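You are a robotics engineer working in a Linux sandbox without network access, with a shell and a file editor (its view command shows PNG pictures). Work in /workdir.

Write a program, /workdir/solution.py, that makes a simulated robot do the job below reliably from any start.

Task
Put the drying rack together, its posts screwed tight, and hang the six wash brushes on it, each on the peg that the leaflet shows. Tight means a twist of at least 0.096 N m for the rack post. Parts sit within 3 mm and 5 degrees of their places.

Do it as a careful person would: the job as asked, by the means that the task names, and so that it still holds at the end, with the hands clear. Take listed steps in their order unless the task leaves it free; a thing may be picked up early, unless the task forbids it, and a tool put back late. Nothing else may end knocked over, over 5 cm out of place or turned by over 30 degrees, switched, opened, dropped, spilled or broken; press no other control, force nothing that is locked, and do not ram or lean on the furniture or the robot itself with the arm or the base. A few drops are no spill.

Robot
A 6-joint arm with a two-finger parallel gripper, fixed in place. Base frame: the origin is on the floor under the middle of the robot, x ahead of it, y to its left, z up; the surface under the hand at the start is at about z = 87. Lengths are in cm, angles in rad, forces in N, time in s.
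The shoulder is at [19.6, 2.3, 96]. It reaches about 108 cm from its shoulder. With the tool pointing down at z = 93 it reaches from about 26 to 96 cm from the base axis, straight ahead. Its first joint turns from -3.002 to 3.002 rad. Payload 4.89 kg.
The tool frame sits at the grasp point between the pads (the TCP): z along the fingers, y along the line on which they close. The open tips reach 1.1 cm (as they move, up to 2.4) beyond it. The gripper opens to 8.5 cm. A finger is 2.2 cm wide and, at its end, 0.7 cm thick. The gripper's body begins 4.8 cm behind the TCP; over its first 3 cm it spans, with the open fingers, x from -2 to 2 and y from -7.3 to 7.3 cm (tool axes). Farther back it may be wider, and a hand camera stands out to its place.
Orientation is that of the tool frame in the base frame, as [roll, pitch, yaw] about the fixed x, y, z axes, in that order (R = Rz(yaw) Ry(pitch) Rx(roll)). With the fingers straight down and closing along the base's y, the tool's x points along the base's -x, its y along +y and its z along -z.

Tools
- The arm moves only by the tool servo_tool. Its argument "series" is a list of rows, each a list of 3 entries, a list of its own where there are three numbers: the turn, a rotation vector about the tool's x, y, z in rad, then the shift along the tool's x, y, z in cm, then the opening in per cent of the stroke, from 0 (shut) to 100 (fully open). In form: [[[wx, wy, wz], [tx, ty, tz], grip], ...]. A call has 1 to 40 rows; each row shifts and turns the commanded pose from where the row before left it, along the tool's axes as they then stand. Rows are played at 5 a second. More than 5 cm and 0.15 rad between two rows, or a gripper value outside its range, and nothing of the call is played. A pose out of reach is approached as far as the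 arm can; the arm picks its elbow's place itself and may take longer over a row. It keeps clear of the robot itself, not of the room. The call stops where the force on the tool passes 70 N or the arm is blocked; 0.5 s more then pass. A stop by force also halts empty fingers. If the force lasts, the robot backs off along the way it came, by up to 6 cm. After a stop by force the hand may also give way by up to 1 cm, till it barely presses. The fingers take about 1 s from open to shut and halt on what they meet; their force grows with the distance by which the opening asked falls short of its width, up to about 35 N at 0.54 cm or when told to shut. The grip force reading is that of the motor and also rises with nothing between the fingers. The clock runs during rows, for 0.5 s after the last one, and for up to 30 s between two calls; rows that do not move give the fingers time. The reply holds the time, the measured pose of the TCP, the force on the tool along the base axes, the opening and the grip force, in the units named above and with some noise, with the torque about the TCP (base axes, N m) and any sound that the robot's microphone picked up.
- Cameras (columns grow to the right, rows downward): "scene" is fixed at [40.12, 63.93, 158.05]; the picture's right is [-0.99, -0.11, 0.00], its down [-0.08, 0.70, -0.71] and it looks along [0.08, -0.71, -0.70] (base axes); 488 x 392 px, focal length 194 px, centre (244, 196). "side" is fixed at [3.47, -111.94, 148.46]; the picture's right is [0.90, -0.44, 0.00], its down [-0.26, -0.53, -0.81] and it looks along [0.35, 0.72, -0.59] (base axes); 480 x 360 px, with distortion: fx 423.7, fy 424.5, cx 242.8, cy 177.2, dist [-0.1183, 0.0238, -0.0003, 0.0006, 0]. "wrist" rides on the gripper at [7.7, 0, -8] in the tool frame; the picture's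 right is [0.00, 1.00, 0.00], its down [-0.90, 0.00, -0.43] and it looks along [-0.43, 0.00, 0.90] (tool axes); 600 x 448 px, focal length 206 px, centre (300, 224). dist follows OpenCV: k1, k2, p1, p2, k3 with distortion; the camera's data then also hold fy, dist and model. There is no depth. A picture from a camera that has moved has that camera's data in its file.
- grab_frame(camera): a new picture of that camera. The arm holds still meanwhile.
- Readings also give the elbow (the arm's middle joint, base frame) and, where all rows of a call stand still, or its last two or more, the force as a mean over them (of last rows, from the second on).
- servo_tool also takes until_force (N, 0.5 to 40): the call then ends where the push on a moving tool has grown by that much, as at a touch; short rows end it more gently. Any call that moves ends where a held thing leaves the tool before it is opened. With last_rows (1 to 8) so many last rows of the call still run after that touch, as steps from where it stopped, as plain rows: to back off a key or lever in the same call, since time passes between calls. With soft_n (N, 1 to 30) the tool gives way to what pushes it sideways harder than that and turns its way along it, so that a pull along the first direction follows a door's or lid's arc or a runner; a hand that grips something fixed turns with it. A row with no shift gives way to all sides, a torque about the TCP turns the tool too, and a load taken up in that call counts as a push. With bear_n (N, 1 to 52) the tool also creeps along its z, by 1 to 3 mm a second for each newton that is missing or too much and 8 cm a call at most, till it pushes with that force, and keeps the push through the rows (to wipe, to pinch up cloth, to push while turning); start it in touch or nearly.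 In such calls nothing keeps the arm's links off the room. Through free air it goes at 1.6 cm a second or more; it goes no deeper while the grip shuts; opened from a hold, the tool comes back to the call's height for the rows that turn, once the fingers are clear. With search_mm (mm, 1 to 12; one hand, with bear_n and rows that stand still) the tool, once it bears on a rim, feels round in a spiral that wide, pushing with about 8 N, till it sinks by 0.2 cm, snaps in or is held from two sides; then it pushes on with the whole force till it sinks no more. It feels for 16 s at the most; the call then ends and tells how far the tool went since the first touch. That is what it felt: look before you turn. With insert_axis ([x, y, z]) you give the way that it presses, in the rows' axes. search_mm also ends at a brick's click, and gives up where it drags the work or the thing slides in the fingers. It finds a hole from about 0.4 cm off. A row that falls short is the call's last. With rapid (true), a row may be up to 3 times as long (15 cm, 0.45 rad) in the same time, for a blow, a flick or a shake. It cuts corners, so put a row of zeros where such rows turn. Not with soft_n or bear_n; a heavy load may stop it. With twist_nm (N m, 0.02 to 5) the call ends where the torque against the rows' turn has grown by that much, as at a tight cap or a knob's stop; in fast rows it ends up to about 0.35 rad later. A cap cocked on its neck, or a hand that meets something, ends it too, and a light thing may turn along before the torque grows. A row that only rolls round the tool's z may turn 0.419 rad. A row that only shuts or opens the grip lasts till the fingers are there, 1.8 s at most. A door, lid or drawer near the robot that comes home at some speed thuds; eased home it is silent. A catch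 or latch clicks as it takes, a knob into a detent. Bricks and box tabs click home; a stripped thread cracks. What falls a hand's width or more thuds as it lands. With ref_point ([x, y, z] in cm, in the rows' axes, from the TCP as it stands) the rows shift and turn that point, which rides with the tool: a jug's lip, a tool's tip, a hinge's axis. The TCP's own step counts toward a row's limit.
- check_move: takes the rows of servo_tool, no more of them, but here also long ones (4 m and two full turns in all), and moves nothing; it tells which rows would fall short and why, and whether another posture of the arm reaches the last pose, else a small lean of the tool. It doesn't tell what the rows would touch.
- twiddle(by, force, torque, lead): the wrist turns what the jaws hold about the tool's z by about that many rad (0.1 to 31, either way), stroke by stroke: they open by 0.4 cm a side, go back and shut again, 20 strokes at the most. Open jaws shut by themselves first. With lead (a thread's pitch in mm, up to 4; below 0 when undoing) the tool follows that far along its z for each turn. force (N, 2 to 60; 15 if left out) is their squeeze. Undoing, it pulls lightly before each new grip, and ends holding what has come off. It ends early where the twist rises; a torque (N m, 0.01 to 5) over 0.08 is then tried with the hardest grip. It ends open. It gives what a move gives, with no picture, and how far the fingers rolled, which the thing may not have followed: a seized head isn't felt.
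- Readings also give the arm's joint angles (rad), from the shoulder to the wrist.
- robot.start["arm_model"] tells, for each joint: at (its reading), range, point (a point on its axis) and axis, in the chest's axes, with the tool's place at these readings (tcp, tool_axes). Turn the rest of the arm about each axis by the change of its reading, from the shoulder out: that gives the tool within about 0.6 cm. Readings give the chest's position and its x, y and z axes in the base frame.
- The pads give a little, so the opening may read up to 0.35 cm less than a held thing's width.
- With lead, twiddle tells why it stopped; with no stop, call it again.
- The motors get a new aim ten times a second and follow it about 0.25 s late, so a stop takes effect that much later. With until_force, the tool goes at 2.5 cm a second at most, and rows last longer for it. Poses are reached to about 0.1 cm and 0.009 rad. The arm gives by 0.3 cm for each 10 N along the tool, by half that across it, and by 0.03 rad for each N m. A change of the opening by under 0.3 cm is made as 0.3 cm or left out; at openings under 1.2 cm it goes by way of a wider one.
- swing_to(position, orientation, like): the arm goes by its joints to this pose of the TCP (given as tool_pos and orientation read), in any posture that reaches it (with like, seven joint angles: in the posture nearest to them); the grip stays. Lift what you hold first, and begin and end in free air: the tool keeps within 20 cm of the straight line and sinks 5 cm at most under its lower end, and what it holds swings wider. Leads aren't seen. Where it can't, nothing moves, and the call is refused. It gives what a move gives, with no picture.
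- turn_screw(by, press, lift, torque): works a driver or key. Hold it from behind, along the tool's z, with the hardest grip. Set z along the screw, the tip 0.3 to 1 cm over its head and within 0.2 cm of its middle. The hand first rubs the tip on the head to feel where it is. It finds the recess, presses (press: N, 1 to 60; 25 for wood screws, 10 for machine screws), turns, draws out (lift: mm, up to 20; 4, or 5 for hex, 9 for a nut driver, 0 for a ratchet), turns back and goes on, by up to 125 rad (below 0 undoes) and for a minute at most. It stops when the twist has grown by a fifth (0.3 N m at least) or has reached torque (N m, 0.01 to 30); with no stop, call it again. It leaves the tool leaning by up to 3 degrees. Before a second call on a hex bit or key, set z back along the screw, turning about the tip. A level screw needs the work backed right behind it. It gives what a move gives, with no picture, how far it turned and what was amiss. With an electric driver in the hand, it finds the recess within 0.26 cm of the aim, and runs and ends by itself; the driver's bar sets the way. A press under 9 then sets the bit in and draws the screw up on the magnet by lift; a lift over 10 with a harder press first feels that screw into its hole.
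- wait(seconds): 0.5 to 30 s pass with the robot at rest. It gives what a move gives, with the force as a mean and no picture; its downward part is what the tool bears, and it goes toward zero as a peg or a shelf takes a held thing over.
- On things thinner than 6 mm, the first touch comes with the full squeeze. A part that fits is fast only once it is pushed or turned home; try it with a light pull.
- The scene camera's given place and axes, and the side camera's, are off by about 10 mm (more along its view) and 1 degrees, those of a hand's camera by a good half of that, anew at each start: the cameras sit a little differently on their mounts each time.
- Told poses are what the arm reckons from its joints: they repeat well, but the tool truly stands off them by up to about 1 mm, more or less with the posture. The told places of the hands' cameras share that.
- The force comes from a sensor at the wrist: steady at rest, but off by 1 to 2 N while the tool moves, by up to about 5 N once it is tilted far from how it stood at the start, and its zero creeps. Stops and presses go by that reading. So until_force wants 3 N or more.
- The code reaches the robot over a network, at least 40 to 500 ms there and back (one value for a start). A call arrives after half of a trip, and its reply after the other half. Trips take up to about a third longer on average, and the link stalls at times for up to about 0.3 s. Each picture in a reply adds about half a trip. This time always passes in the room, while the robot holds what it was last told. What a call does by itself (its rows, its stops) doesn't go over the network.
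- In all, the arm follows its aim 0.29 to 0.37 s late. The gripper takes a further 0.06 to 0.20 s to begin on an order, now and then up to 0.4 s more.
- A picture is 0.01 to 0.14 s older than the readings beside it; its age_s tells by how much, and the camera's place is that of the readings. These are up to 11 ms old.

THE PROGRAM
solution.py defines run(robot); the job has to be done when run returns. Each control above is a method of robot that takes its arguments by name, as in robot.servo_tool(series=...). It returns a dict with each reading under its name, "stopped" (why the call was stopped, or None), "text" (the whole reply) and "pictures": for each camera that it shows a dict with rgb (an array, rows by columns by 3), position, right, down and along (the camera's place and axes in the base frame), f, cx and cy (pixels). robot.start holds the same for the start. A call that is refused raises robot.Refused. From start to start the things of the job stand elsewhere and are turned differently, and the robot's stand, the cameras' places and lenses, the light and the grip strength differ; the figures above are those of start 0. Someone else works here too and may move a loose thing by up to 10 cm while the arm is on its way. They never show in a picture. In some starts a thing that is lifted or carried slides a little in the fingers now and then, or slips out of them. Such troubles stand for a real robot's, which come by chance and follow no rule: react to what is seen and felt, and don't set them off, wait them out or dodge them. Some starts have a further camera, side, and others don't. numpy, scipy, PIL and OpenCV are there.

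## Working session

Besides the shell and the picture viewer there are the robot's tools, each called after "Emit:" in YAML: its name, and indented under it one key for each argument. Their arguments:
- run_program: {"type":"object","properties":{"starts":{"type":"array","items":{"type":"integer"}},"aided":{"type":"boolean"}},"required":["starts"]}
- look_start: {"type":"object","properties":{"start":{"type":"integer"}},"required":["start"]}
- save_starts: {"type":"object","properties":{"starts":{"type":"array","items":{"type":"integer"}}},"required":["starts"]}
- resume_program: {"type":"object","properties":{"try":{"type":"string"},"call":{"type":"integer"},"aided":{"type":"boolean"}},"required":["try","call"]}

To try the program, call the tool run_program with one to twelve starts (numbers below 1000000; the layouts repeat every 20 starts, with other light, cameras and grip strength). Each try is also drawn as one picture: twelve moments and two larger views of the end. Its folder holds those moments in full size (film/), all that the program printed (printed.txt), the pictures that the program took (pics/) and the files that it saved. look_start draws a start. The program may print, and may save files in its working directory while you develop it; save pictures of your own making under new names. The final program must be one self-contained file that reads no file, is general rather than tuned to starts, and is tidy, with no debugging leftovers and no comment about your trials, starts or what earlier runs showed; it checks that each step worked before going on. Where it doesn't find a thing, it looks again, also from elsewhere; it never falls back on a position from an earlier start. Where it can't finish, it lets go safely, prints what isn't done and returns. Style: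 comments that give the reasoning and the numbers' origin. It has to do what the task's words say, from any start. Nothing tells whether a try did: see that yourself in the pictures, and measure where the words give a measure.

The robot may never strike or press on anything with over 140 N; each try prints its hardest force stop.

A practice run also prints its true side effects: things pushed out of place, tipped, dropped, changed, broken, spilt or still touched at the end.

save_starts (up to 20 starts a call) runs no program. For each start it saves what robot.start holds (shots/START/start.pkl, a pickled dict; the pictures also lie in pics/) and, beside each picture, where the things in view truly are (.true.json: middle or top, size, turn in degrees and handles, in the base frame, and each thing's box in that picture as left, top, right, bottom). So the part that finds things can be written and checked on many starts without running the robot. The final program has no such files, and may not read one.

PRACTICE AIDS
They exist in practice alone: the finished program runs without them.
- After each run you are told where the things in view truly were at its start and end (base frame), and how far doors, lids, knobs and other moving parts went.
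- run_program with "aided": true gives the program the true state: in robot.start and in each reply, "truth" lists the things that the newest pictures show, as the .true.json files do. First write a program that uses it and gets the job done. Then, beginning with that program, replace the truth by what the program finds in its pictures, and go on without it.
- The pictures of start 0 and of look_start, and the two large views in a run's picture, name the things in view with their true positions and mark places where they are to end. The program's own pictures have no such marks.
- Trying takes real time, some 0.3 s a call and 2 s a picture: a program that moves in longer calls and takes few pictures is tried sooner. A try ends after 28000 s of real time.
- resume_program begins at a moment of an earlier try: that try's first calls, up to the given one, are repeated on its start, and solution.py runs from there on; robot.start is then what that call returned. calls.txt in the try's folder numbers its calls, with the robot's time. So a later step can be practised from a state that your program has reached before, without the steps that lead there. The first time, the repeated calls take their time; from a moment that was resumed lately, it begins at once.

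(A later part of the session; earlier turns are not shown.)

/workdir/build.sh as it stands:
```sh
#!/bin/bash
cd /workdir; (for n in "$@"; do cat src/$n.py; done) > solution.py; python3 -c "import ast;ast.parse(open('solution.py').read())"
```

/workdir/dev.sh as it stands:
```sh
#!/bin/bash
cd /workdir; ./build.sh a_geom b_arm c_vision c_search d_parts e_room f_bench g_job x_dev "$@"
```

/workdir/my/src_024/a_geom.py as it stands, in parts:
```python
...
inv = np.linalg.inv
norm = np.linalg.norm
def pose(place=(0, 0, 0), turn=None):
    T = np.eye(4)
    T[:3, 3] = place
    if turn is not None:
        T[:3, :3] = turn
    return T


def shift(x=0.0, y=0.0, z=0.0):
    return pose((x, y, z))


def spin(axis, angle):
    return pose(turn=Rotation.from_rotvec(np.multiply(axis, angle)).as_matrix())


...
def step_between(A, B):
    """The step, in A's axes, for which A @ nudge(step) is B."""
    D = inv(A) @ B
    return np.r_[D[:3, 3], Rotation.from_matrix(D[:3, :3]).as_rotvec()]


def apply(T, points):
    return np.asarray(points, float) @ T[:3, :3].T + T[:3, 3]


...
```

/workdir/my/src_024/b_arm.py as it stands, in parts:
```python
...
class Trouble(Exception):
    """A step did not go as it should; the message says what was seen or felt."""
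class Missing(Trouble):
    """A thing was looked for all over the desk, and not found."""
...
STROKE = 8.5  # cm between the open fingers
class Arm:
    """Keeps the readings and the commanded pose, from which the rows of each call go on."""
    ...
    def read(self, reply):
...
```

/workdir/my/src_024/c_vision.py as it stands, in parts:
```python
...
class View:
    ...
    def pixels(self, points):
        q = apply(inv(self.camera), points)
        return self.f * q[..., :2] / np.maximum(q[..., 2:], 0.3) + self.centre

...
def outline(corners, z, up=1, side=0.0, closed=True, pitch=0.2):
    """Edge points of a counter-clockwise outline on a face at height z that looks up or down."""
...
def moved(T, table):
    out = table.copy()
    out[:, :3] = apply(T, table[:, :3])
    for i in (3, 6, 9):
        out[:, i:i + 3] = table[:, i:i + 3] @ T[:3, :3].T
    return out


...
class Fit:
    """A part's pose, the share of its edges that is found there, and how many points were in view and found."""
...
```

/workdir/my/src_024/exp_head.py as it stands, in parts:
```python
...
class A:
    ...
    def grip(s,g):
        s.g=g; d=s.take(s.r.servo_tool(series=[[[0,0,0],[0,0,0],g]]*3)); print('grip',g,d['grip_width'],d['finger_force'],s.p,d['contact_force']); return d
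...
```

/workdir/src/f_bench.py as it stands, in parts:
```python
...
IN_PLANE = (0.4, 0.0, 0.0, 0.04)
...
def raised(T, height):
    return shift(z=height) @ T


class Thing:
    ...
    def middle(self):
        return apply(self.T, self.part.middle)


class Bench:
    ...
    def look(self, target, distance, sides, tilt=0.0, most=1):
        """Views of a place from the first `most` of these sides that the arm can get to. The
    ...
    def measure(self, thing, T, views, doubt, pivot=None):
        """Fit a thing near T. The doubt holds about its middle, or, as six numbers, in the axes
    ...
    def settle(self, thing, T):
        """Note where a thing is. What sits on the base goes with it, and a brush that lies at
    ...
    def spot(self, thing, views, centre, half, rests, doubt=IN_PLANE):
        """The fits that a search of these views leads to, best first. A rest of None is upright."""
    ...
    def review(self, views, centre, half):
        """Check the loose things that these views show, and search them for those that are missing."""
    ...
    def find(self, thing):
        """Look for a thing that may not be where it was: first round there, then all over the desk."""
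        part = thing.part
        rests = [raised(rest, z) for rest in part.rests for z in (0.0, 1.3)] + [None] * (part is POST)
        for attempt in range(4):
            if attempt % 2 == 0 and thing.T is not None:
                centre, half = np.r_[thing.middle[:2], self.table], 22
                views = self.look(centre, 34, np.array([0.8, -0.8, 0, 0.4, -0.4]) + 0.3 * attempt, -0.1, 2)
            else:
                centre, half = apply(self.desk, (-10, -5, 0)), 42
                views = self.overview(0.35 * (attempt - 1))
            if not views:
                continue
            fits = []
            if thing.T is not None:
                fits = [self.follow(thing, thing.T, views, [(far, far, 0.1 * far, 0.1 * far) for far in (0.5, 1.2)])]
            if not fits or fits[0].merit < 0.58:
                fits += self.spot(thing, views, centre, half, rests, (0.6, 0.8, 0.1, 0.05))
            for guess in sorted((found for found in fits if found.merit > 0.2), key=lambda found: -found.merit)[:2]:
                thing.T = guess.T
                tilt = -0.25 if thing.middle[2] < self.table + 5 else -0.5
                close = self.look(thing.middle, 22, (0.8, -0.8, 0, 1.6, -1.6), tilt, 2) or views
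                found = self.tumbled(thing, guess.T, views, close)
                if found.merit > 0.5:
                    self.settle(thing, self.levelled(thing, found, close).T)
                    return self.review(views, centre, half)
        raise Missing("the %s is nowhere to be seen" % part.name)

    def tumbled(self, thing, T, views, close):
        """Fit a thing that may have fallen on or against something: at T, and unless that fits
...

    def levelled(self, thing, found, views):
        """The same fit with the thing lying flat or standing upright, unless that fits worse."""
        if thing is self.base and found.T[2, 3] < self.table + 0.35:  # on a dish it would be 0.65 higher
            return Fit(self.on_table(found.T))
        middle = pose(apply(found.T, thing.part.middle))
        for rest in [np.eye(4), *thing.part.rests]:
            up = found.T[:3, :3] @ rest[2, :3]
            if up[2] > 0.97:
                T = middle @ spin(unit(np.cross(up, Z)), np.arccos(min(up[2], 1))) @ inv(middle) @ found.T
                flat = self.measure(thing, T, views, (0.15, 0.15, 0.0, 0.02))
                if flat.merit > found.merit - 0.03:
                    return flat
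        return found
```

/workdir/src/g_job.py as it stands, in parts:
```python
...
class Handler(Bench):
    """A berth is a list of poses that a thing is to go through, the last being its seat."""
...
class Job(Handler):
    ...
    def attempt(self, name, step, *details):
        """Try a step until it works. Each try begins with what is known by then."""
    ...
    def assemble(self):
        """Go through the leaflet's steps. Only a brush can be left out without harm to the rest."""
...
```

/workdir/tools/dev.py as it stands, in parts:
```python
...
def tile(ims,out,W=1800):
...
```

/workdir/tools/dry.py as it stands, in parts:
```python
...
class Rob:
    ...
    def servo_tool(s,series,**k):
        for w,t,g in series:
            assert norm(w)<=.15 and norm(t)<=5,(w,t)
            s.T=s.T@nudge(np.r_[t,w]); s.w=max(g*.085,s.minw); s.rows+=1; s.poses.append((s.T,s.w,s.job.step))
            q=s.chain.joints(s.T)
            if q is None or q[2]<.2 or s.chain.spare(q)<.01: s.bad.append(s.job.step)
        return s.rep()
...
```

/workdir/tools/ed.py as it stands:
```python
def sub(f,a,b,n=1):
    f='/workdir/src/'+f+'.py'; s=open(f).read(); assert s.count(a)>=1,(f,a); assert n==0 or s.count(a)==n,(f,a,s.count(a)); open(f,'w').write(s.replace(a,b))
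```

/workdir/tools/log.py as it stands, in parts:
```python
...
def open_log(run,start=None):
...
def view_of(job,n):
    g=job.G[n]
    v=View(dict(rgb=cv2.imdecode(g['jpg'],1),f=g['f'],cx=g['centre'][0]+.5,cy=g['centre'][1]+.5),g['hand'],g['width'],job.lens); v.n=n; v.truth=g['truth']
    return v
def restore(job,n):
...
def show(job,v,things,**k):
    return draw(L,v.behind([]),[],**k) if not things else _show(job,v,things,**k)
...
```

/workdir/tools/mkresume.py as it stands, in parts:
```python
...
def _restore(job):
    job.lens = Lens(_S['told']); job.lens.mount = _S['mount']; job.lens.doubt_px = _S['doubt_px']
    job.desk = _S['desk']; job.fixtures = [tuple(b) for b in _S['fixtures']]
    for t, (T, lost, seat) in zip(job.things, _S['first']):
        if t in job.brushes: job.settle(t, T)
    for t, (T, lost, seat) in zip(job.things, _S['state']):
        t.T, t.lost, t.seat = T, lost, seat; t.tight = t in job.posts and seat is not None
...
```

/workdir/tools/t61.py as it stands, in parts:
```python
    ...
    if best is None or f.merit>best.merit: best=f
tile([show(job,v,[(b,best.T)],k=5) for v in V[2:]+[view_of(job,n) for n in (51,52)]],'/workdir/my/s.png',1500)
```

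Emit:
resume_program:
  try: "024_start301"
  call: 181
  aided: true

```text
start 301: the program ran to its end; ended at 788 s after 84 calls; force stops 0; side effects: none; picture: runs/025_start301/film.png
truly, at the start (base frame, cm): drying rack base middle [43.5, -54.7, 88.6], turned -89.0 degrees; drip dish middle [32.7, -51.1, 87.8], turned -77.0 degrees; drip dish middle [30.1, -66.1, 87.8], turned -98.0 degrees; peg rail middle [20.7, -55.8, 87.8], turned -94.0 degrees; red wash brush middle [26.5, -31.8, 88.5], turned -94.0 degrees; yellow wash brush middle [27.6, -19.6, 88.5], turned -94.0 degrees; green wash brush middle [26.3, -40.0, 88.5], turned -94.0 degrees; blue wash brush middle [27.7, -23.7, 88.5], turned -94.0 degrees; white wash brush middle [27.0, -36.0, 88.5], turned -94.0 degrees; black wash brush middle [27.8, -27.8, 88.5], turned -94.0 degrees; rack post middle [40.7, -25.4, 97.6], turned -73.0 degrees; rack post middle [42.6, -31.5, 97.6], turned -73.0 degrees; brush rest middle [27.8, -29.9, 87.6], turned -94.0 degrees
truly, at the end (base frame, cm): drying rack base middle [43.5, -54.7, 88.6], turned -89.0 degrees; drip dish middle [41.7, -48.9, 89.1], turned -89.0 degrees; drip dish middle [41.9, -60.6, 89.1], turned -89.0 degrees; peg rail middle [44.4, -54.7, 106.6], turned -89.0 degrees; red wash brush middle [43.1, -45.3, 99.6], turned -89.0 degrees; yellow wash brush middle [43.2, -49.1, 99.8], turned -89.0 degrees; green wash brush middle [43.4, -52.9, 100.0], turned -90.0 degrees; blue wash brush middle [43.2, -56.6, 100.2], turned 91.0 degrees; white wash brush middle [43.4, -60.4, 100.4], turned -89.0 degrees; black wash brush middle [43.5, -64.3, 100.6], turned -89.0 degrees; rack post middle [45.8, -47.1,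 98.4], turned 115.0 degrees; rack post middle [46.1, -62.3, 98.4], turned 108.0 degrees; drying rack leaflet middle [60.9, -59.1, 100.3], turned -87.0 degrees; brush rest middle [27.8, -29.9, 87.6], turned -94.0 degrees; post holder middle [41.7, -28.4, 88.1], turned -73.0 degrees; lid middle [57.0, -24.0, 103.7], turned 180.0 degrees
truly, parts that move: art cupboard drawer slides from 0 (shut) to 445 (open) mm: 0 at the start, 0 to 0 on the way, 0 at the end
 fit green brush v[21, 22] s0.66 l0.86 n433 step [-0.07   0.016 -0.114 -0.005  0.001  0.013] mid [ 43.368 -52.953 100.03 ]
      fit blue brush v[21, 22] s0.61 l0.84 n410 step [-0.022 -0.037  0.108  0.003  0.003 -0.005] mid [ 43.243 -56.693 100.245]
      fit white brush v[21, 22] s0.71 l0.97 n421 step [ 0.003 -0.052  0.075  0.01   0.006 -0.013] mid [ 43.345 -60.449 100.456]
      fit black brush v[21, 22] s0.68 l0.59 n426 step [ 0.    -0.043  0.047  0.027  0.005  0.011] mid [ 43.469 -64.386 100.667]
missing ['base', 'holder']
                                                                                                                                                                                                                                                                                                                                                                                                                                                                                                                                                                                                                                                                                                                                                                                                                                                                                                                                                                                                                                                                                                                                                                                                                                                                                                                                                                                                                                                      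                                                                                                                                                                                                                                                                                                                                                                                                                                                                                                                      
#20 blue brush: the blue brush has to be taken another way
cpu 24
```

```bash
cd /workdir && sed -n 1,75p runs/025_start301/printed.txt | cut -c1-190; cat > tools/t62.py <<'EOF'
from log import *
import time
job=open_log('025_start301'); ims=[]
for n in range(0,10):
    v=restore(job,n); b=job.brushes[3]
    p=v.pixels(apply(b.T,[(-8.5,0,0),(-7,0,0)])).mean(0).astype(int)
    x,y=np.clip(p,(60,45),(540,400))
    im=cv2.resize(np.clip(255*(v.rgb[y-45:y+45,x-60:x+60,::-1]/255)**.7,0,255).astype(np.uint8),None,fx=3,fy=3,interpolation=cv2.INTER_CUBIC)
    cv2.putText(im,'v%d'%n,(5,18),0,.55,(0,255,255),2); ims.append(im)
tile(ims,'/workdir/my/s.png',1500)
EOF
cd tools && python3 t62.py
```

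```text
== turn the base #0 cpu 1
== left dish #0 cpu 1
== right dish #0 cpu 1
== draw the base near #0 cpu 1
== right post #0 cpu 1
== left post #0 cpu 1
== rail #0 cpu 1
== red brush #0 cpu 1
== yellow brush #0 cpu 1
== green brush #0 cpu 1
== blue brush #0 cpu 1
    #1 servo t601 27  [30.19, -34.27, 112.04] F [0.2, 0.0, 0.0] w 2.69  
    #2 view 0
    #3 servo t606 15  [31.23, -33.02, 112.04] F [-0.3, 0.9, 0.0] w 2.69  
    #4 view 1
      fit blue brush v[0, 1] s0.23 l0.06 n454 step [ 0.101 -0.049 -0.702  0.033  0.039  0.03 ] mid [ 31.7   -34.329  94.738]
      fit blue brush v[0, 1] s0.22 l0.06 n465 step [ 0.909  0.62  -0.298  0.087  0.02   0.007] mid [ 32.274 -33.754  95.581]
      spot blue brush cpu 2.8 [[ 29.8 -30.1  89.2] s0.60 l0.88 n392] [[ 37.3 -30.2  89.7] s0.59 l0.92 n440] [[ 37.3 -30.2  89.7] s0.58 l0.92 n441]
    #5 servo t613 16  [35.96, -30.45, 102.92] F [-0.3, -0.8, 0.2] w 2.69  
    #6 view 2
    #7 servo t617 15  [35.51, -30.48, 102.98] F [0.2, 0.7, 0.5] w 2.69  
    #8 view 3
      fit blue brush v[0, 1, 2, 3] s0.51 l0.83 n969 step [-0.198 -0.261  0.113 -0.143 -0.005 -0.072] mid [ 35.961 -30.186  89.517]
      fit blue brush v[2, 3] s0.51 l0.75 n460 step [-0.06  -0.019 -0.007 -0.007  0.002 -0.005] mid [ 36.02  -30.185  89.536]
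      fit blue brush v[0, 1, 2, 3] s0.39 l0.63 n880 step [ 0.086 -0.127 -0.133 -0.194 -0.02  -0.009] mid [ 35.684 -30.513  89.444]
      fit blue brush v[2, 3] s0.39 l0.64 n402 step [ 0.077  0.031 -0.01  -0.009 -0.001  0.003] mid [ 35.606 -30.515  89.459]
      fit blue brush v[0, 1, 2, 3] s0.47 l0.82 n909 step [-0.168 -0.28   0.001  0.304  0.017 -0.063] mid [ 35.937 -30.142  89.487]
      fit blue brush v[2, 3] s0.50 l0.73 n460 step [-0.054 -0.033 -0.027  0.029 -0.    -0.01 ] mid [ 35.987 -30.172  89.515]
      fit blue brush v[0, 1, 2, 3] s0.36 l0.48 n562 step [-0.262  0.331  0.233  0.223 -0.111 -0.05 ] mid [ 35.994 -29.781  90.006]
      fit blue brush v[2, 3] s0.38 l0.46 n324 step [ 0.013  0.023 -0.059 -0.005  0.01   0.004] mid [ 35.982 -29.78   90.006]
      fit blue brush v[0, 1, 2, 3] s0.32 l0.46 n1149 step [-0.277 -0.378  0.186  0.323  0.022 -0.006] mid [ 36.071 -29.784  89.361]
      fit blue brush v[2, 3] s0.33 l0.44 n585 step [-0.021  0.048 -0.049  0.046  0.004  0.002] mid [ 36.091 -29.823  89.379]
      fit blue brush v[0, 1, 2, 3] s0.27 l0.50 n591 step [-0.102 -0.141 -0.202 -0.183 -0.026  0.026] mid [ 35.86  -30.517  89.746]
      fit blue brush v[2, 3] s0.29 l0.48 n360 step [ 0.127  0.002  0.04  -0.     0.004  0.008] mid [ 35.734 -30.554  89.675]
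      fit blue brush v[0, 1, 2, 3] s0.23 l0.14 n870 step [ 0.157  1.435 -1.05  -0.046  0.053  0.181] mid [ 35.704 -30.949  89.823]
      fit blue brush v[2, 3] s0.23 l0.16 n443 step [-0.109 -0.231 -0.031  0.019 -0.003 -0.016] mid [ 35.799 -30.986  89.677]
      fit blue brush v[0, 1, 2, 3] s0.23 l0.40 n871 step [-0.222 -1.105  1.84  -0.192 -0.156 -0.167] mid [ 35.696 -29.743  88.69 ]
      fit blue brush v[2, 3] s0.26 l0.35 n393 step [-0.003 -0.038 -0.008 -0.008 -0.01  -0.02 ] mid [ 35.683 -29.77   88.791]
      fit blue brush v[0, 1, 2, 3] s0.22 l0.43 n1177 step [-0.643 -0.421  0.291 -0.06  -0.014 -0.117] mid [ 36.346 -30.024  89.666]
      fit blue brush v[2, 3] s0.18 l0.41 n593 step [-0.04   0.076  0.01   0.015 -0.005  0.005] mid [ 36.39  -30.056  89.704]
      fit blue brush v[0, 1, 2, 3] s0.23 l0.39 n780 step [-0.073  0.652  0.001  0.067 -0.106 -0.003] mid [ 35.735 -29.881  90.214]
      fit blue brush v[2, 3] s0.22 l0.38 n473 step [-0.158 -0.033 -0.049 -0.008 -0.005 -0.001] mid [ 35.895 -29.896  90.293]
      fit blue brush v[0, 1, 2, 3] s0.22 l0.42 n1079 step [-0.341  0.088  1.32   0.123 -0.149  0.058] mid [ 35.928 -29.782  89.512]
      fit blue brush v[2, 3] s0.24 l0.39 n541 step [-0.023  0.104  0.144  0.011 -0.023  0.009] mid [ 35.961 -29.805  89.55 ]
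      fit blue brush v[0, 1, 2, 3] s0.23 l0.43 n519 step [ 0.096  0.801  0.776 -0.016 -0.206  0.07 ] mid [ 35.444 -29.9    89.745]
      fit blue brush v[2, 3] s0.23 l0.40 n271 step [-0.166 -0.051 -0.088  0.003  0.003 -0.004] mid [ 35.592 -29.88   89.849]
      fit blue brush v[0, 1, 2, 3] s0.27 l0.47 n828 step [-0.347 -0.183 -0.494  0.26   0.082 -0.037] mid [ 36.095 -30.346  89.349]
      fit blue brush v[2, 3] s0.30 l0.43 n374 step [-0.009  0.012 -0.002  0.009  0.005  0.014] mid [ 36.109 -30.352  89.269]
      fit blue brush v[0, 1, 2, 3] s0.28 l0.39 n858 step [-0.04  -0.448 -0.215  0.056 -0.002 -0.047] mid [ 35.725 -30.532  89.354]
      fit blue brush v[2, 3] s0.30 l0.37 n387 step [-0.155 -0.124  0.153  0.004 -0.03  -0.03 ] mid [ 35.866 -30.556  89.431]
      fit blue brush v[0, 1, 2, 3] s0.26 l0.42 n670 step [-0.29  -0.989 -0.501  0.09   0.076 -0.063] mid [ 36.133 -30.175  88.773]
      fit blue brush v[2, 3] s0.26 l0.36 n343 step [ 0.038  0.087  0.172 -0.018  0.003  0.012] mid [ 36.136 -29.985  88.83 ]
      fit blue brush v[0, 1, 2, 3] s0.29 l0.30 n554 step [-0.29   0.677  0.414 -0.101 -0.113 -0.016] mid [ 36.159 -29.8    89.92 ]
      fit blue brush v[2, 3] s0.28 l0.30 n345 step [ 0.029  0.012  0.001 -0.012 -0.012 -0.013] mid [ 36.129 -29.743  90.019]
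      fit blue brush v[0, 1, 2, 3] s0.27 l0.39 n847 step [-0.673 -0.2    0.002  0.046  0.024 -0.02 ] mid [ 36.462 -30.32   89.461]
      fit blue brush v[2, 3] s0.25 l0.37 n408 step [-0.029  0.038  0.116 -0.001 -0.014  0.007] mid [ 36.496 -30.303  89.482]
      fit blue brush v[0, 1, 2, 3] s0.25 l0.37 n450 step [-0.118  0.144 -0.128 -0.066  0.033  0.016] mid [ 35.908 -30.259  89.282]
      fit blue brush v[2, 3] s0.33 l0.39 n147 step [ 0.02  -0.1    0.27   0.001 -0.017 -0.003] mid [ 35.864 -30.34   89.119]
      fit blue brush v[0, 1, 2, 3] s0.39 l0.55 n840 step [-0.203 -1.183 -0.076  0.075  0.01  -0.188] mid [ 35.684 -30.221  89.406]
      fit blue brush v[2, 3] s0.42 l0.53 n452 step [-0.034 -0.047  0.01   0.006 -0.003 -0.007] mid [ 35.649 -30.227  89.406]
      fit blue brush v[0, 1, 2, 3] s0.30 l0.52 n904 step [-0.051 -1.547  0.723 -0.331 -0.056 -0.262] mid [ 35.943 -30.158  89.47 ]
      fit blue brush v[2, 3] s0.36 l0.48 n459 step [-0.061  0.03  -0.012  0.01   0.002  0.007] mid [ 35.881 -30.156  89.466]
      fit blue brush v[0, 1, 2, 3] s0.27 l0.47 n870 step [-0.337 -0.521 -0.681  0.242  0.068 -0.103] mid [ 35.482 -30.44   89.432]
      fit blue brush v[2, 3] s0.29 l0.49 n394 step [-0.191  0.034 -0.022  0.01   0.002  0.013] mid [ 35.288 -30.424  89.445]
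      fit blue brush v[0, 1, 2, 3] s0.33 l0.46 n1178 step [-0.193 -0.742  0.235 -0.308 -0.026 -0.103] mid [ 35.616 -30.382  89.442]
      fit blue brush v[2, 3] s0.30 l0.48 n592 step [-0.008 -0.032  0.013  0.001  0.002 -0.001] mid [ 35.604 -30.373  89.479]
      fit blue brush v[0, 1, 2, 3] s0.29 l0.38 n744 step [ 0.151  0.329  0.041  0.205  0.033 -0.015] mid [ 35.939 -30.528  88.97 ]
      fit blue brush v[2, 3] s0.32 l0.40 n423 step [ 0.022  0.037  0.048  0.05  -0.004  0.008] mid [ 35.964 -30.504  88.959]
      fit blue brush v[0, 1, 2, 3] s0.31 l0.32 n713 step [ 0.16   0.082 -0.109 -0.08   0.06   0.07 ] mid [ 35.95  -30.546  89.674]
      fit blue brush v[2, 3] s0.30 l0.30 n339 step [ 0.026 -0.218  0.247 -0.002 -0.019 -0.017] mid [ 35.986 -30.627  89.83 ]
      fit blue brush v[0, 1, 2, 3] s0.28 l0.29 n905 step [-0.199 -0.327  0.849  0.112 -0.061  0.02 ] mid [ 35.751 -29.69   89.693]
      fit blue brush v[2, 3] s0.28 l0.27 n509 step [ 0.003  0.064 -0.012  0.034  0.003  0.001] mid [ 35.757 -29.69   89.637]
      fit blue brush v[0, 1, 2, 3] s0.29 l0.38 n659 step [ 0.208  1.286 -0.114 -0.208 -0.016  0.157] mid [ 36.079 -30.345  89.015]
      fit blue brush v[2, 3] s0.28 l0.38 n325 step [-0.02   0.103 -0.02  -0.021  0.004  0.024] mid [ 36.065 -30.341  89.06 ]
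      fit blue brush v[0, 1, 2, 3] s0.26 l0.33 n831 step [ 0.146  0.21   0.888  0.231 -0.037 -0.033] mid [ 36.074 -30.051  88.605]
```

View /workdir/my/s.png

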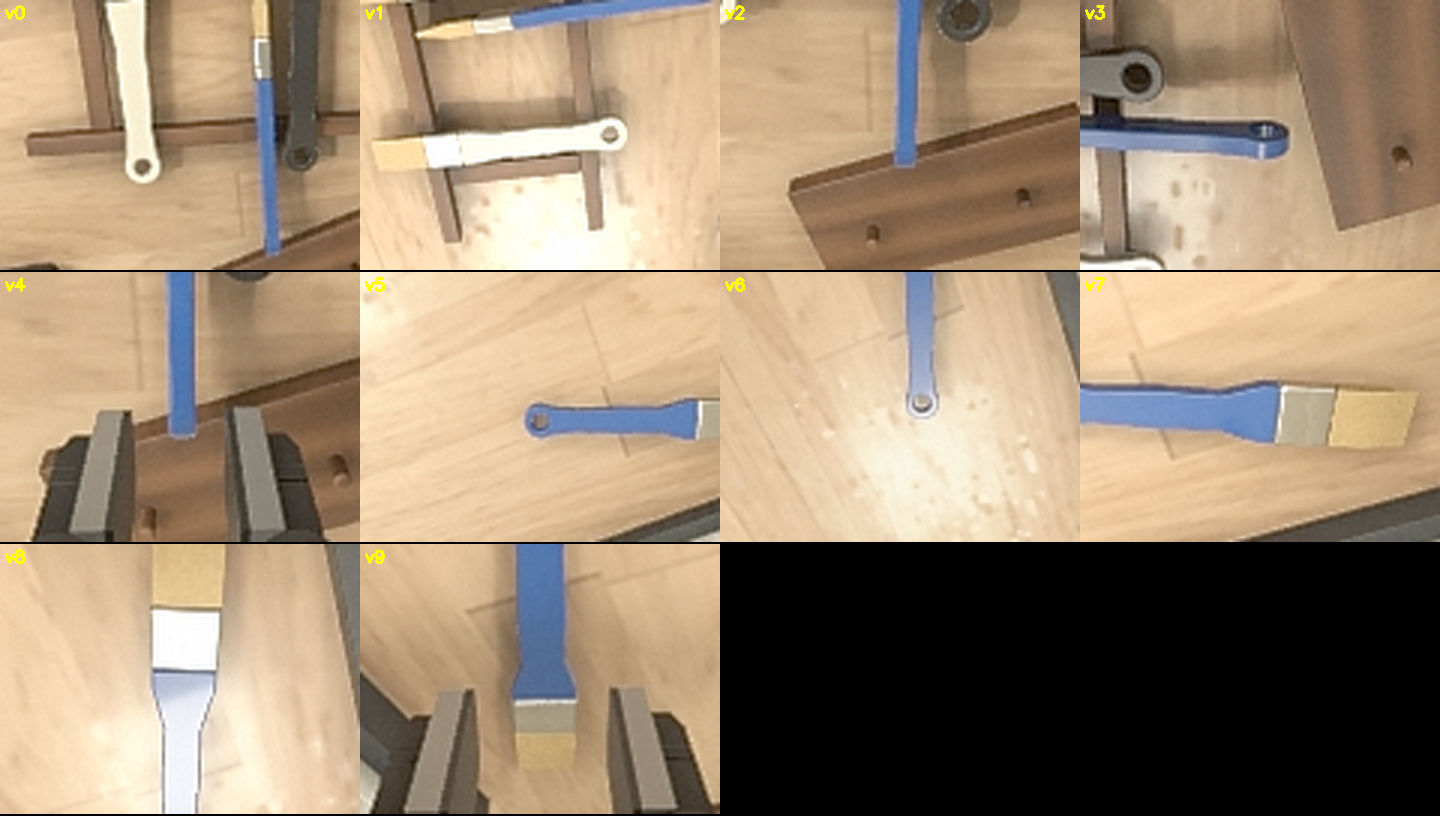

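```bash
cd /workdir && sed -n 76,175p runs/025_start301/printed.txt | grep -v "v\[0, 1, 2, 3\]" | grep -v "s0.[123]" | cut -c1-190
```

```text
      fit blue brush v[2, 3] s0.41 l0.77 n449 step [ 0.043 -0.152 -0.004 -0.     0.001 -0.   ] mid [ 35.977 -30.18   89.384]
      fit holder v[0, 1] s0.78 l0.90 n319 step [ 0.033 -0.036 -0.    -0.     0.     0.001] mid [ 41.633 -28.46   88.239]
      fit blue brush v[0, 1] s0.53 l0.92 n449 step [ 0.069  0.008  0.024 -0.     0.    -0.   ] mid [ 35.951 -30.159  89.536]
      fit white brush v[0, 1] s0.81 l0.74 n342 step [ 0.005  0.004 -0.    -0.     0.     0.001] mid [ 26.937 -36.065  88.639]
      fit black brush v[0, 1] s0.79 l0.87 n298 step [-0.024 -0.044  0.     0.    -0.    -0.003] mid [ 27.711 -27.866  88.639]
    #9 servo t627 2  [35.51, -30.47, 102.97] F [-0.1, 0.7, 0.2] w 1.89  
    #10 servo t631 15  [36.04, -30.2, 95.94] F [-0.1, 0.1, -0.1] w 1.89  
    #11 view 4
      fit blue brush v[4] s0.88 l0.92 n160 step [ 0.174  0.019 -0.    -0.     0.    -0.   ] mid [ 35.845 -30.18   89.536]
    #12 servo t633 3  [35.87, -30.15, 94.92] F [0.2, 0.2, 0.5] w 1.89  
    #13 servo t635 9 {'until_force': 6.0} [35.91, -30.14, 90.91] F [0.2, 0.3, 0.3] w 1.89  
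    #14 servo t637 2  [35.91, -30.14, 90.91] F [0.5, 0.3, 0.4] w 0.67  
    #15 servo t638 4  [35.91, -30.14, 92.9] F [0.3, 0.4, -0.8] w 0.67  
    #16 servo t646 29  [29.69, -54.76, 93.11] F [1.5, -1.9, 0.9] w 0.67  
    #17 servo t650 17 {'until_force': 4.0} [29.64, -54.74, 89.55] F [1.7, -2.5, 1.1] w 0.67 stopped in row 15: the force on the tool changed by as much as was ask 
    #18 servo t651 2  [29.64, -54.73, 89.96] F [1.6, -1.8, 0.2] w 0.67  
    #19 servo t652 2  [29.64, -54.72, 89.96] F [1.5, -1.7, 0.4] w 1.92  
    #20 servo t654 6  [26.66, -53.65, 93.79] F [1.6, -1.9, 0.4] w 1.92  
blue brush: the blue brush has to be taken another way
    #21 servo t659 17  [29.25, -54.79, 112.0] F [0.2, -0.4, -0.3] w 1.92  
    #22 view 5
    #23 servo t663 15  [30.58, -53.75, 111.98] F [0.5, 0.3, -0.1] w 1.92  
    #24 view 6
    #25 servo t670 15  [32.77, -51.59, 101.09] F [1.0, -0.8, 0.4] w 1.92  
    #26 view 7
    #27 servo t674 15  [32.36, -51.44, 101.14] F [0.0, 0.5, 0.2] w 1.92  
    #28 view 8
      fit blue brush v[5, 6, 7, 8] s0.80 l0.72 n883 step [ 0.016  0.049 -0.043  0.149 -0.004 -0.   ] mid [ 32.708 -51.327  87.47 ]
      fit blue brush v[7, 8] s0.80 l0.59 n515 step [ 0.004  0.002  0.008  0.011 -0.002 -0.001] mid [ 32.713 -51.333  87.469]
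      fit blue brush v[7, 8] s0.79 l0.59 n515 step [ 0.022  0.045 -0.049  0.    -0.     0.004] mid [ 32.726 -51.362  87.42 ]
      fit holder v[5, 6] s0.78 l0.95 n208 step [-0.014  0.001 -0.     0.     0.    -0.003] mid [ 41.611 -28.515  88.239]
      fit blue brush v[5, 6] s0.80 l0.86 n365 step [-0.036 -0.034  0.     0.    -0.     0.001] mid [ 32.702 -51.315  87.42 ]
      fit white brush v[5, 6] s0.75 l0.99 n265 step [-0.042  0.115  0.    -0.    -0.     0.004] mid [ 26.898 -35.968  88.639]
      fit black brush v[5, 6] s0.67 l0.93 n231 step [-0.017 -0.042  0.     0.    -0.    -0.024] mid [ 27.729 -27.743  88.639]
    #29 servo t676 2  [32.36, -51.44, 101.14] F [-0.1, 0.6, 0.2] w 2.72  
    #30 servo t682 28  [31.2, -55.13, 94.56] F [0.4, -1.1, -0.7] w 2.72  
    #31 view 9
      fit blue brush v[9] s0.74 l0.93 n232 step [-0.042 -0.021  0.    -0.    -0.     0.   ] mid [ 32.72  -51.314  87.42 ]
    #32 servo t684 3  [31.31, -54.8, 93.61] F [0.4, -1.0, -0.2] w 2.72  
    #33 servo t687 10 {'until_force': 6.0} [31.82, -53.52, 89.88] F [0.7, -1.0, -0.4] w 2.72  
    #34 servo t689 2  [31.83, -53.52, 89.87] F [0.4, -0.8, -0.7] w 1.34  
    #35 servo t690 4  [31.82, -53.49, 91.91] F [0.4, -1.1, -1.3] w 1.34  
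    #36 servo t699 40  [35.31, -55.77, 101.3] F [2.9, -4.6, 0.3] w 1.34  
    #37 servo t700 2  [37.03, -56.92, 102.91] F [2.8, -4.4, -0.1] w 1.34  
    #38 view 10
      fit blue brush v[10] s0.73 l0.47 n135 step [-0.056 -0.045 -0.02  -0.001  0.002 -0.003] mid [ 39.548 -56.87  100.543]
      fit blue brush v[10] s0.74 l0.48 n135 step [-0.147 -0.056 -0.161 -0.001  0.011 -0.007] mid [ 39.637 -56.856 100.454]
      fit blue brush v[10] s0.74 l0.47 n137 step [-0.105 -0.049 -0.085  0.     0.006 -0.005] mid [ 39.592 -56.863 100.495]
      fit blue brush v[10] s0.74 l0.47 n135 step [-0.127 -0.049 -0.132  0.001  0.01  -0.004] mid [ 39.619 -56.871 100.473]
      fit base v[10] s0.72 l0.92 n697 step [-0.015 -0.052 -0.008 -0.004 -0.     0.003] mid [ 43.391 -54.797  88.681]
      fit rail v[10] s0.68 l0.75 n515 step [ 0.008 -0.     0.005  0.005  0.    -0.001] mid [ 44.283 -54.781 106.657]
    #39 servo t702 2  [38.17, -56.81, 102.91] F [2.5, -4.5, 0.5] w 1.34  
    #40 view 11
      fit blue brush v[11] s0.75 l0.49 n136 step [-0.015 -0.006 -0.044  0.     0.004 -0.001] mid [ 40.71  -56.757 100.528]
      fit blue brush v[11] s0.77 l0.49 n135 step [-0.059 -0.005 -0.092  0.003  0.006 -0.001] mid [ 40.744 -56.757 100.485]
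      fit blue brush v[11] s0.77 l0.49 n135 step [-0.069 -0.007 -0.109  0.002  0.007 -0.002] mid [ 40.755 -56.756 100.475]
      fit blue brush v[11] s0.77 l0.49 n135 step [-0.066 -0.006 -0.104  0.002  0.007 -0.001] mid [ 40.752 -56.756 100.477]
      fit base v[11] s0.74 l0.71 n670 step [-0.032 -0.096  0.001 -0.005  0.     0.005] mid [ 43.348 -54.783  88.69 ]
      fit rail v[11] s0.71 l0.75 n495 step [ 0.01  -0.009  0.003  0.002  0.    -0.002] mid [ 44.249 -54.779 106.664]
    #41 servo t704 2  [38.09, -56.89, 102.89] F [3.2, -4.8, 0.2] w 1.34  
      offset [ 0.063 -2.565  0.005]
    #42 servo t705 2  [38.18, -56.82, 102.89] F [2.7, -4.5, 0.1] w 1.34  
      offset [-0.001 -2.474  0.003]
      offset [-0.001 -2.474  0.003]
    #43 servo t709 14 {'until_force': 3.0} [40.61, -56.69, 102.94] F [2.7, -5.2, 0.2] w 1.34  
      offset [-0.087 -0.041 -0.018]
    #44 servo t711 4  [40.6, -56.71, 102.71] F [3.2, -5.0, 0.4] w 1.34  
    #45 servo t712 2  [40.6, -56.71, 102.71] F [2.8, -4.8, 0.5] w 2.75  
    #46 servo t714 7  [35.83, -56.8, 104.29] F [3.5, -5.1, 0.7] w 2.75  
    #47 view 12
      fit base v[12] s0.72 l0.62 n763 step [-0.015 -0.107 -0.021 -0.006 -0.001  0.001] mid [ 43.34  -54.798  88.669]
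      fit rail v[12] s0.69 l0.72 n518 step [ 0.012  0.001  0.001  0.004 -0.    -0.001] mid [ 44.271 -54.782 106.636]
      fit blue brush v[12] s0.77 l0.82 n205 step [-0.027  0.02   0.075  0.012  0.015 -0.011] mid [ 43.087 -56.623 100.24 ]
== white brush #47 cpu 19
    #48 servo t720 20  [30.81, -36.37, 95.04] F [-0.3, 1.3, -0.4] w 2.75  
    #49 view 13
      fit white brush v[13] s0.77 l0.86 n223 step [ 0.002  0.018  0.     0.    -0.     0.005] mid [ 26.934 -36.076  88.639]
    #50 servo t722 2  [30.46, -36.34, 94.13] F [-0.2, 1.4, -0.5] w 2.75  
```

```bash
cd /workdir/tools && cat > e72.py <<'EOF'
from ed import sub
sub('d_parts', """    edges += [outline([(x, -half), (x, half)], 0.31, closed=False) for x in (root, ferrule)]
""", """    for turn in (np.eye(4), spin(X, np.pi)):  # the ferrule's ends on each face and flank, and the handle's end
        edges += [moved(turn, outline([(x, -half), (x, half)], 0.31, closed=False)) for x in (root, ferrule)]
        edges += [moved(turn @ spin(X, np.pi / 2), outline([(x, -0.27), (x, 0.27)], y, closed=False, pitch=0.1))
                  for x, y in ((root, half), (ferrule, half), (0.87, 0))]
""")
EOF
python3 e72.py; cat > t63.py <<'EOF'
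from log import *
import time
job=open_log('025_start301'); restore(job,4); V=[view_of(job,n) for n in range(5)]; b=job.brushes[3]
T=b.T
for vs in (V[:2],V[2:4],V[4:]):
    f=job.measure(b,T,vs,(.2,.2,.05,.02)); print('s%.2f l%.2f n%d'%(f.score,f.likeness,f.count),apply(f.T,b.part.middle).round(2),Rotation.from_matrix(f.T[:3,:3]).as_euler('xyz').round(2))
f=job.measure(b,T,V,(.2,.2,.05,.02)); print(f.score,apply(f.T,b.part.middle).round(2))
print([t for t in V[3].truth if 'blue' in t['name']])
tile([show(job,v,[(b,f.T)],k=5) for v in V],'/workdir/my/s.png',1500)
EOF
python3 t63.py
```

```text
s0.62 l0.90 n565 [ 35.87 -30.19  89.41] [1.63 0.03 3.11]
s0.48 l0.74 n488 [ 36.03 -30.18  89.55] [1.58 0.12 3.11]
s0.70 l0.92 n177 [ 36.05 -30.18  89.79] [1.57 0.07 3.11]
0.473921673767987 [ 36.04 -30.19  89.54]
[{'name': 'blue wash brush', 'centre': [31.5, -30.0, 88.9], 'size': [2.2, 0.7, 13.9], 'yaw': -4.0, 'tilt': 83, 'foot_top_z': [87.0, 90.8]}]
```

View /workdir/my/s.png

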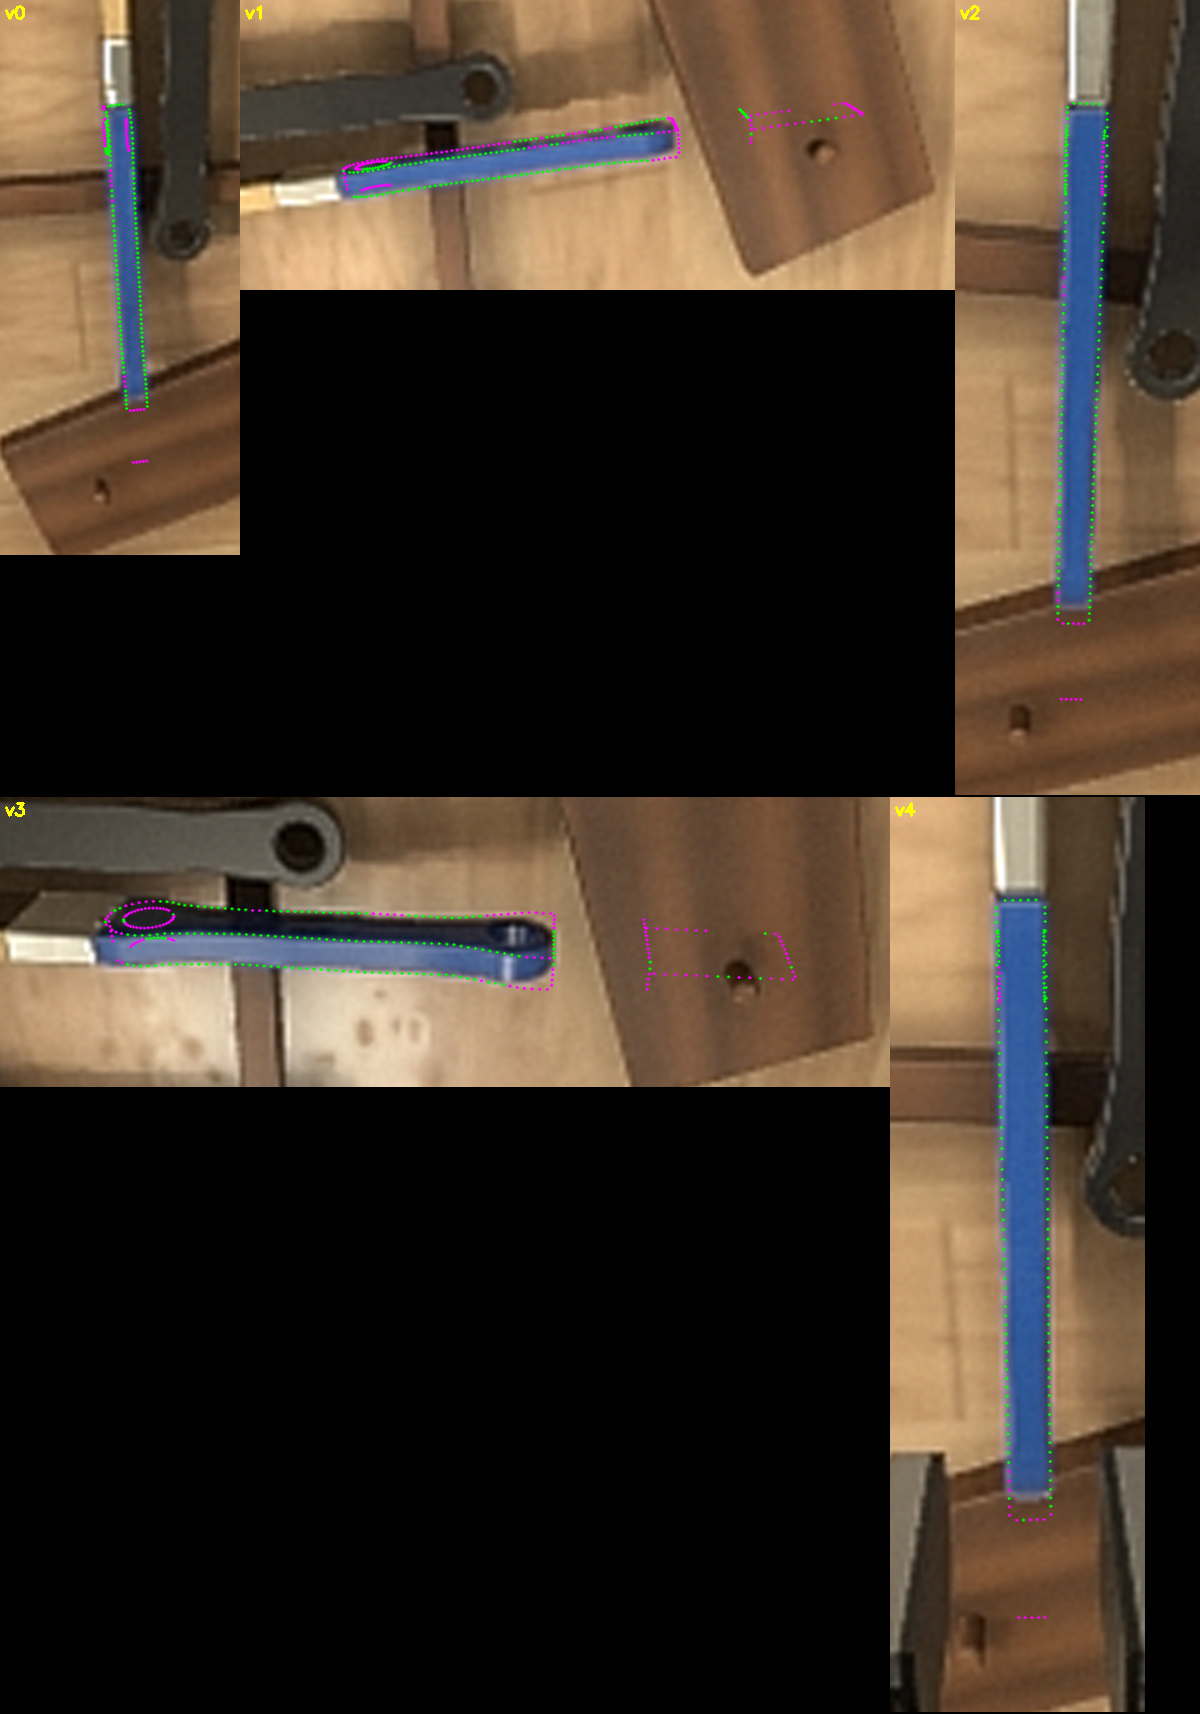

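```bash
cd /workdir/tools && python3 - <<'EOF'
from ed import sub
sub('f_bench', "best, middle = Fit(T), pose(thing.part.middle)", "best, middle = Fit(T), pose(thing.part.paint.mean(0))")
EOF
cat > t63.py <<'EOF'
from log import *
import time
job=open_log('025_start301'); restore(job,4); V=[view_of(job,n) for n in range(5)]; b=job.brushes[3]
T=b.T; b.lost=True
def p(f): print('s%.2f l%.2f n%d'%(f.score,f.likeness,f.count),apply(f.T,b.part.middle).round(2),Rotation.from_matrix(f.T[:3,:3]).as_euler('xyz').round(2))
for f in job.spot(b,V[:2],np.r_[b.middle[:2],87],22,[raised(r,z) for r in b.part.rests for z in (0,1.3)],(.6,.8,.1,.05))[:5]: p(f)
f=job.tumbled(b,T,V[:2],V[2:4]); p(f)
p(job.measure(b,f.T,V[4:],IN_PLANE))
tile([show(job,v,[(b,f.T)],k=4) for v in V],'/workdir/my/s.png',1500)
EOF
python3 t63.py; cat t19.py | head -40
```

```text
s0.64 l0.91 n576 [ 35.87 -30.19  89.35] [1.63 0.   3.11]
s0.61 l0.92 n490 [ 31.49 -30.05  88.92] [ 1.56 -0.13 -0.02]
s0.61 l0.89 n446 [ 35.85 -30.24  89.34] [1.7  0.01 3.11]
s0.61 l0.92 n494 [ 31.47 -30.05  88.95] [ 1.56 -0.12 -0.03]
s0.48 l0.51 n372 [ 31.42 -29.6   89.33] [ 0.06 -0.06 -0.08]
s0.47 l0.74 n490 [ 36.02 -30.18  89.53] [1.57 0.11 3.12]
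s0.64 l0.92 n175 [ 35.91 -30.18  89.53] [1.57 0.11 3.11]
from log import *
for run in sys.argv[1:]:
    job=open_log(run); print(run)
    last={}
    for n,g in enumerate(job.G):
        T={t['name']:t for t in g['truth'] or []}
        if 'peg rail' not in T or T['peg rail']['centre'][2]<105: continue
        r=T['peg rail']; R=level(*r['centre'],np.radians(r['yaw']))
        st=job.G[min(n+1,len(job.G)-1)]['state']
        Rm=st[job.things.index(job.rail)][0]
        R=level(*r['centre'],heading(Rm))
        out=[]
        for k,b in enumerate(job.brushes):
            t=T.get(b.part.name.replace(' ',' wash '))
            if t and t['centre'][2]>95:
                p=apply(inv(R),t['centre'])-(PEGS[k],-1.2,-0.29-(t['size'][2]/2-.94))
                out.append('%s%s %5.2f %5.2f %5.2f y%d t%d'%('*' if g['held']==job.things.index(b) else ' ',b.part.name[:3],*p,t['yaw']-r['yaw'],t['tilt']))
        print(n,'rail',r['centre'],r['tilt'],'|'.join(out))
```

```bash
cd /workdir/tools && python3 - <<'EOF'
from ed import sub
s=open('/workdir/src/f_bench.py').read()
a=s.index("            for guess in sorted((found for found in fits if found.merit > 0.2)"); b=s.index("    def levelled(self")
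s=s[:a]+'''            guesses = [found.T for found in sorted(fits, key=lambda found: -found.merit) if found.merit > 0.2]
            for _ in range(2):
                if not guesses:
                    break
                thing.T = guesses[0]
                near = [norm(apply(T, part.middle) - thing.middle) < 6 for T in guesses]
                tilt = -0.25 if thing.middle[2] < self.table + 5 else -0.5
                close = self.look(thing.middle, 22, (0.8, -0.8, 0, 1.6, -1.6), tilt, 2) or views
                found = self.tumbled(thing, list(itertools.compress(guesses, near))[:3], views, close)
                if found.merit > 0.5:
                    self.settle(thing, self.levelled(thing, found, close).T)
                    return self.review(views, centre, half)
                guesses = [T for T, tried in zip(guesses, near) if not tried]
        raise Missing("the %s is nowhere to be seen" % part.name)

    def tumbled(self, thing, guesses, views, close):
        """Fit a thing that may have fallen on or against something: as guessed, and unless that
        fits well, also rolled and pitched."""
        best, middle = Fit(None), pose(thing.part.middle)
        for pitch, roll in itertools.product((0, 0.3, -0.3), (0, 0.5, -0.5, 1.0, -1.0)):
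            for T in guesses:
                start = T @ middle @ spin(Y, pitch) @ spin(X, roll) @ inv(middle)
                found = self.measure(thing, start, views + close, (0.5, 0.8, 0.2, 0.05))
                found = self.measure(thing, found.T, close, (0.2, 0.2, 0.05, 0.02))
                if found.merit > best.merit + 0.03:
                    best = found
            if best.merit > 0.62 or thing not in self.flat:
                break
        return best

'''+s[b:]
open('/workdir/src/f_bench.py','w').write(s)
EOF
cat > t63.py <<'EOF'
from log import *
import time
job=open_log('025_start301'); restore(job,4); V=[view_of(job,n) for n in range(5)]; b=job.brushes[3]
T=b.T; b.lost=True
def p(f): print('s%.2f l%.2f n%d'%(f.score,f.likeness,f.count),apply(f.T,b.part.middle).round(2),Rotation.from_matrix(f.T[:3,:3]).as_euler('xyz').round(2))
F= job.spot(b,V[:2],np.r_[b.middle[:2],87],22,[raised(r,z) for r in b.part.rests for z in (0,1.3)],(.6,.8,.1,.05))[:3]
f=job.tumbled(b,[f.T for f in F],V[:2],V[2:4]); p(f)
p(job.measure(b,f.T,V[4:],IN_PLANE))
tile([show(job,v,[(b,f.T)],k=4) for v in V],'/workdir/my/s.png',1500)
EOF
python3 t63.py
```

```text
s0.78 l0.74 n450 [ 31.51 -30.09  88.99] [ 1.54 -0.13 -0.02]
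s0.75 l0.92 n169 [ 31.57 -30.08  88.99] [ 1.54 -0.13 -0.03]
```

```bash
cd /workdir/tools && cat > t64.py <<'EOF'
from log import *
src=open('/workdir/my/src_024/d_parts.py').read(); O=dict(L); exec(src,O)
rows=[]
for run in ('024_start300','024_start302','024_start305','024_start307'):
    job=open_log(run)
    for n,g in enumerate(job.G):
        v=restore(job,n); cases=[]
        if job.held in job.brushes: cases=[('held',job.held,v.hand@inv(job.hold),(0.15,0.06,0.05,0.006,0.015,0.01),job.hold@shift(z=1.5))]
        elif n+1<len(job.G) and job.G[n+1]['held'] is not None and job.G[n+1]['held']>=7:
            b=job.things[job.G[n+1]['held']]; cases=[('take',b,b.T,IN_PLANE,None)]
        elif n and job.G[n-1]['held'] is not None and job.G[n-1]['held']>=7:
            b=job.things[job.G[n-1]['held']]; cases=[('hung',b,b.T,(0.4,0.05,0.04,0.1),None)]
        for kind,b,T,d,pv in cases:
            new=b.part; k=job.brushes.index(b)
            f=job.measure(b,T,[v],d,pv); b.part=O['BRUSHES'][k]; o=job.measure(b,T,[v],d,pv); b.part=new
            rows.append((kind,o.score,f.score,o.count,f.count,*step_between(o.T,f.T)))
for kind in ('take','held','hung'):
    A=np.array([r[1:] for r in rows if r[0]==kind]); print(kind,len(A),'mean',A.mean(0).round(3),'min',A.min(0)[:2].round(2),'maxabs',np.abs(A[:,4:]).max(0).round(3))
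EOF
python3 t64.py
```

```text
take 24 mean [  0.689   0.689 255.375 255.375   0.     -0.      0.      0.      0.      0.   ] min [0.62 0.62] maxabs [0. 0. 0. 0. 0. 0.]
held 50 mean [  0.648   0.648 138.3   138.3    -0.      0.      0.      0.      0.      0.   ] min [0.55 0.55] maxabs [0. 0. 0. 0. 0. 0.]
hung 24 mean [  0.684   0.684 225.083 225.083  -0.     -0.      0.      0.      0.     -0.   ] min [0.52 0.52] maxabs [0. 0. 0. 0. 0. 0.]
```

```bash
cd /workdir && cat > src/y10.py <<'EOF'
def _drops(seed, which, span):
    rng = np.random.default_rng(seed); st = dict(left=None, done=set())
    lift, play = Handler.lift, Arm.play
    def lift2(self, h):
        lift(self, h)
        if self.held in which(self) and id(self.held) not in st['done']:
            st['done'].add(id(self.held)); st['left'] = int(rng.integers(*span)); st['job'] = self
    def play2(self, poses, settle=1, **k):
        if st['left'] is not None and not k:
            if len(poses) > st['left']:
                n = st['left']; st['left'] = None; rows = []; job = st['job']
                for i, T in enumerate(poses[:n + 3]):
                    s = step_between(self.aim, T); self.aim = T
                    rows.append([s[3:].tolist(), s[:3].tolist(), self.opening if i < n else 100 * (job.grip.width + .5) / STROKE])
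                for f in range(0, len(rows), 40): self.read(self.robot.servo_tool(series=rows[f:f + 40]))
                self.emptied = True
                raise Trouble('TEST DROP row %d at %s' % (n, apply(inv(job.desk) @ self.T @ inv(job.hold), job.held.part.middle).round(1)))
            st['left'] -= len(poses)
        elif k: st['left'] = None
        return play(self, poses, settle, **k)
    Handler.lift, Arm.play = lift2, play2
    find = Bench.find
    def find2(self, thing):
        find(self, thing)
        NOTES.append('  found %s %s %s' % (thing.part.name, apply(inv(self.desk), thing.middle).round(1), Rotation.from_matrix((inv(self.desk) @ thing.T)[:3, :3]).as_euler('xyz').round(2)))
    Bench.find = find2
def _work(self):
    _restore(self)
    for _ in range(2):
        self.assemble(); self.attempt("inspect", self.inspect)
        if all(t.seat is not None for t in self.things if t not in (self.base, self.holder)): break
    print('missing', [t.part.name for t in self.things if t.seat is None])
Job.work = _work
EOF
echo "_drops(1, lambda j: j.brushes, (1, 14))" > src/z_arg.py
python3 tools/mkresume.py 024_start300 119 && ./dev.sh z_res y10 z_arg && sed -n 260,285p runs/024_start300/printed.txt | grep servo | cut -c1-100
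```

```text
    #120 servo t441 2  [48.91, -61.8, 113.47] F [-0.2, 0.3, -0.4] w 2.73  
    #121 servo t446 20  [34.95, -35.39, 95.13] F [-0.1, -0.5, 0.4] w 2.73  
    #123 servo t448 3  [34.67, -35.47, 94.17] F [-0.1, -0.5, 0.8] w 2.73  
    #124 servo t450 10 {'until_force': 6.0} [33.24, -35.56, 90.39] F [0.2, -0.4, 0.8] w 2.73  
    #125 servo t452 2  [33.24, -35.55, 90.4] F [0.4, -0.3, 1.0] w 1.35  
    #126 servo t453 4  [33.23, -35.54, 92.4] F [0.0, -0.6, -0.1] w 1.35  
    #127 servo t457 17  [40.56, -52.42, 102.93] F [1.0, 2.1, 1.1] w 1.35  
    #129 servo t459 2  [41.45, -52.46, 103.07] F [0.6, 2.5, 1.2] w 1.35  
    #131 servo t461 2  [41.54, -52.43, 103.06] F [0.3, 2.2, 1.3] w 1.35  
```

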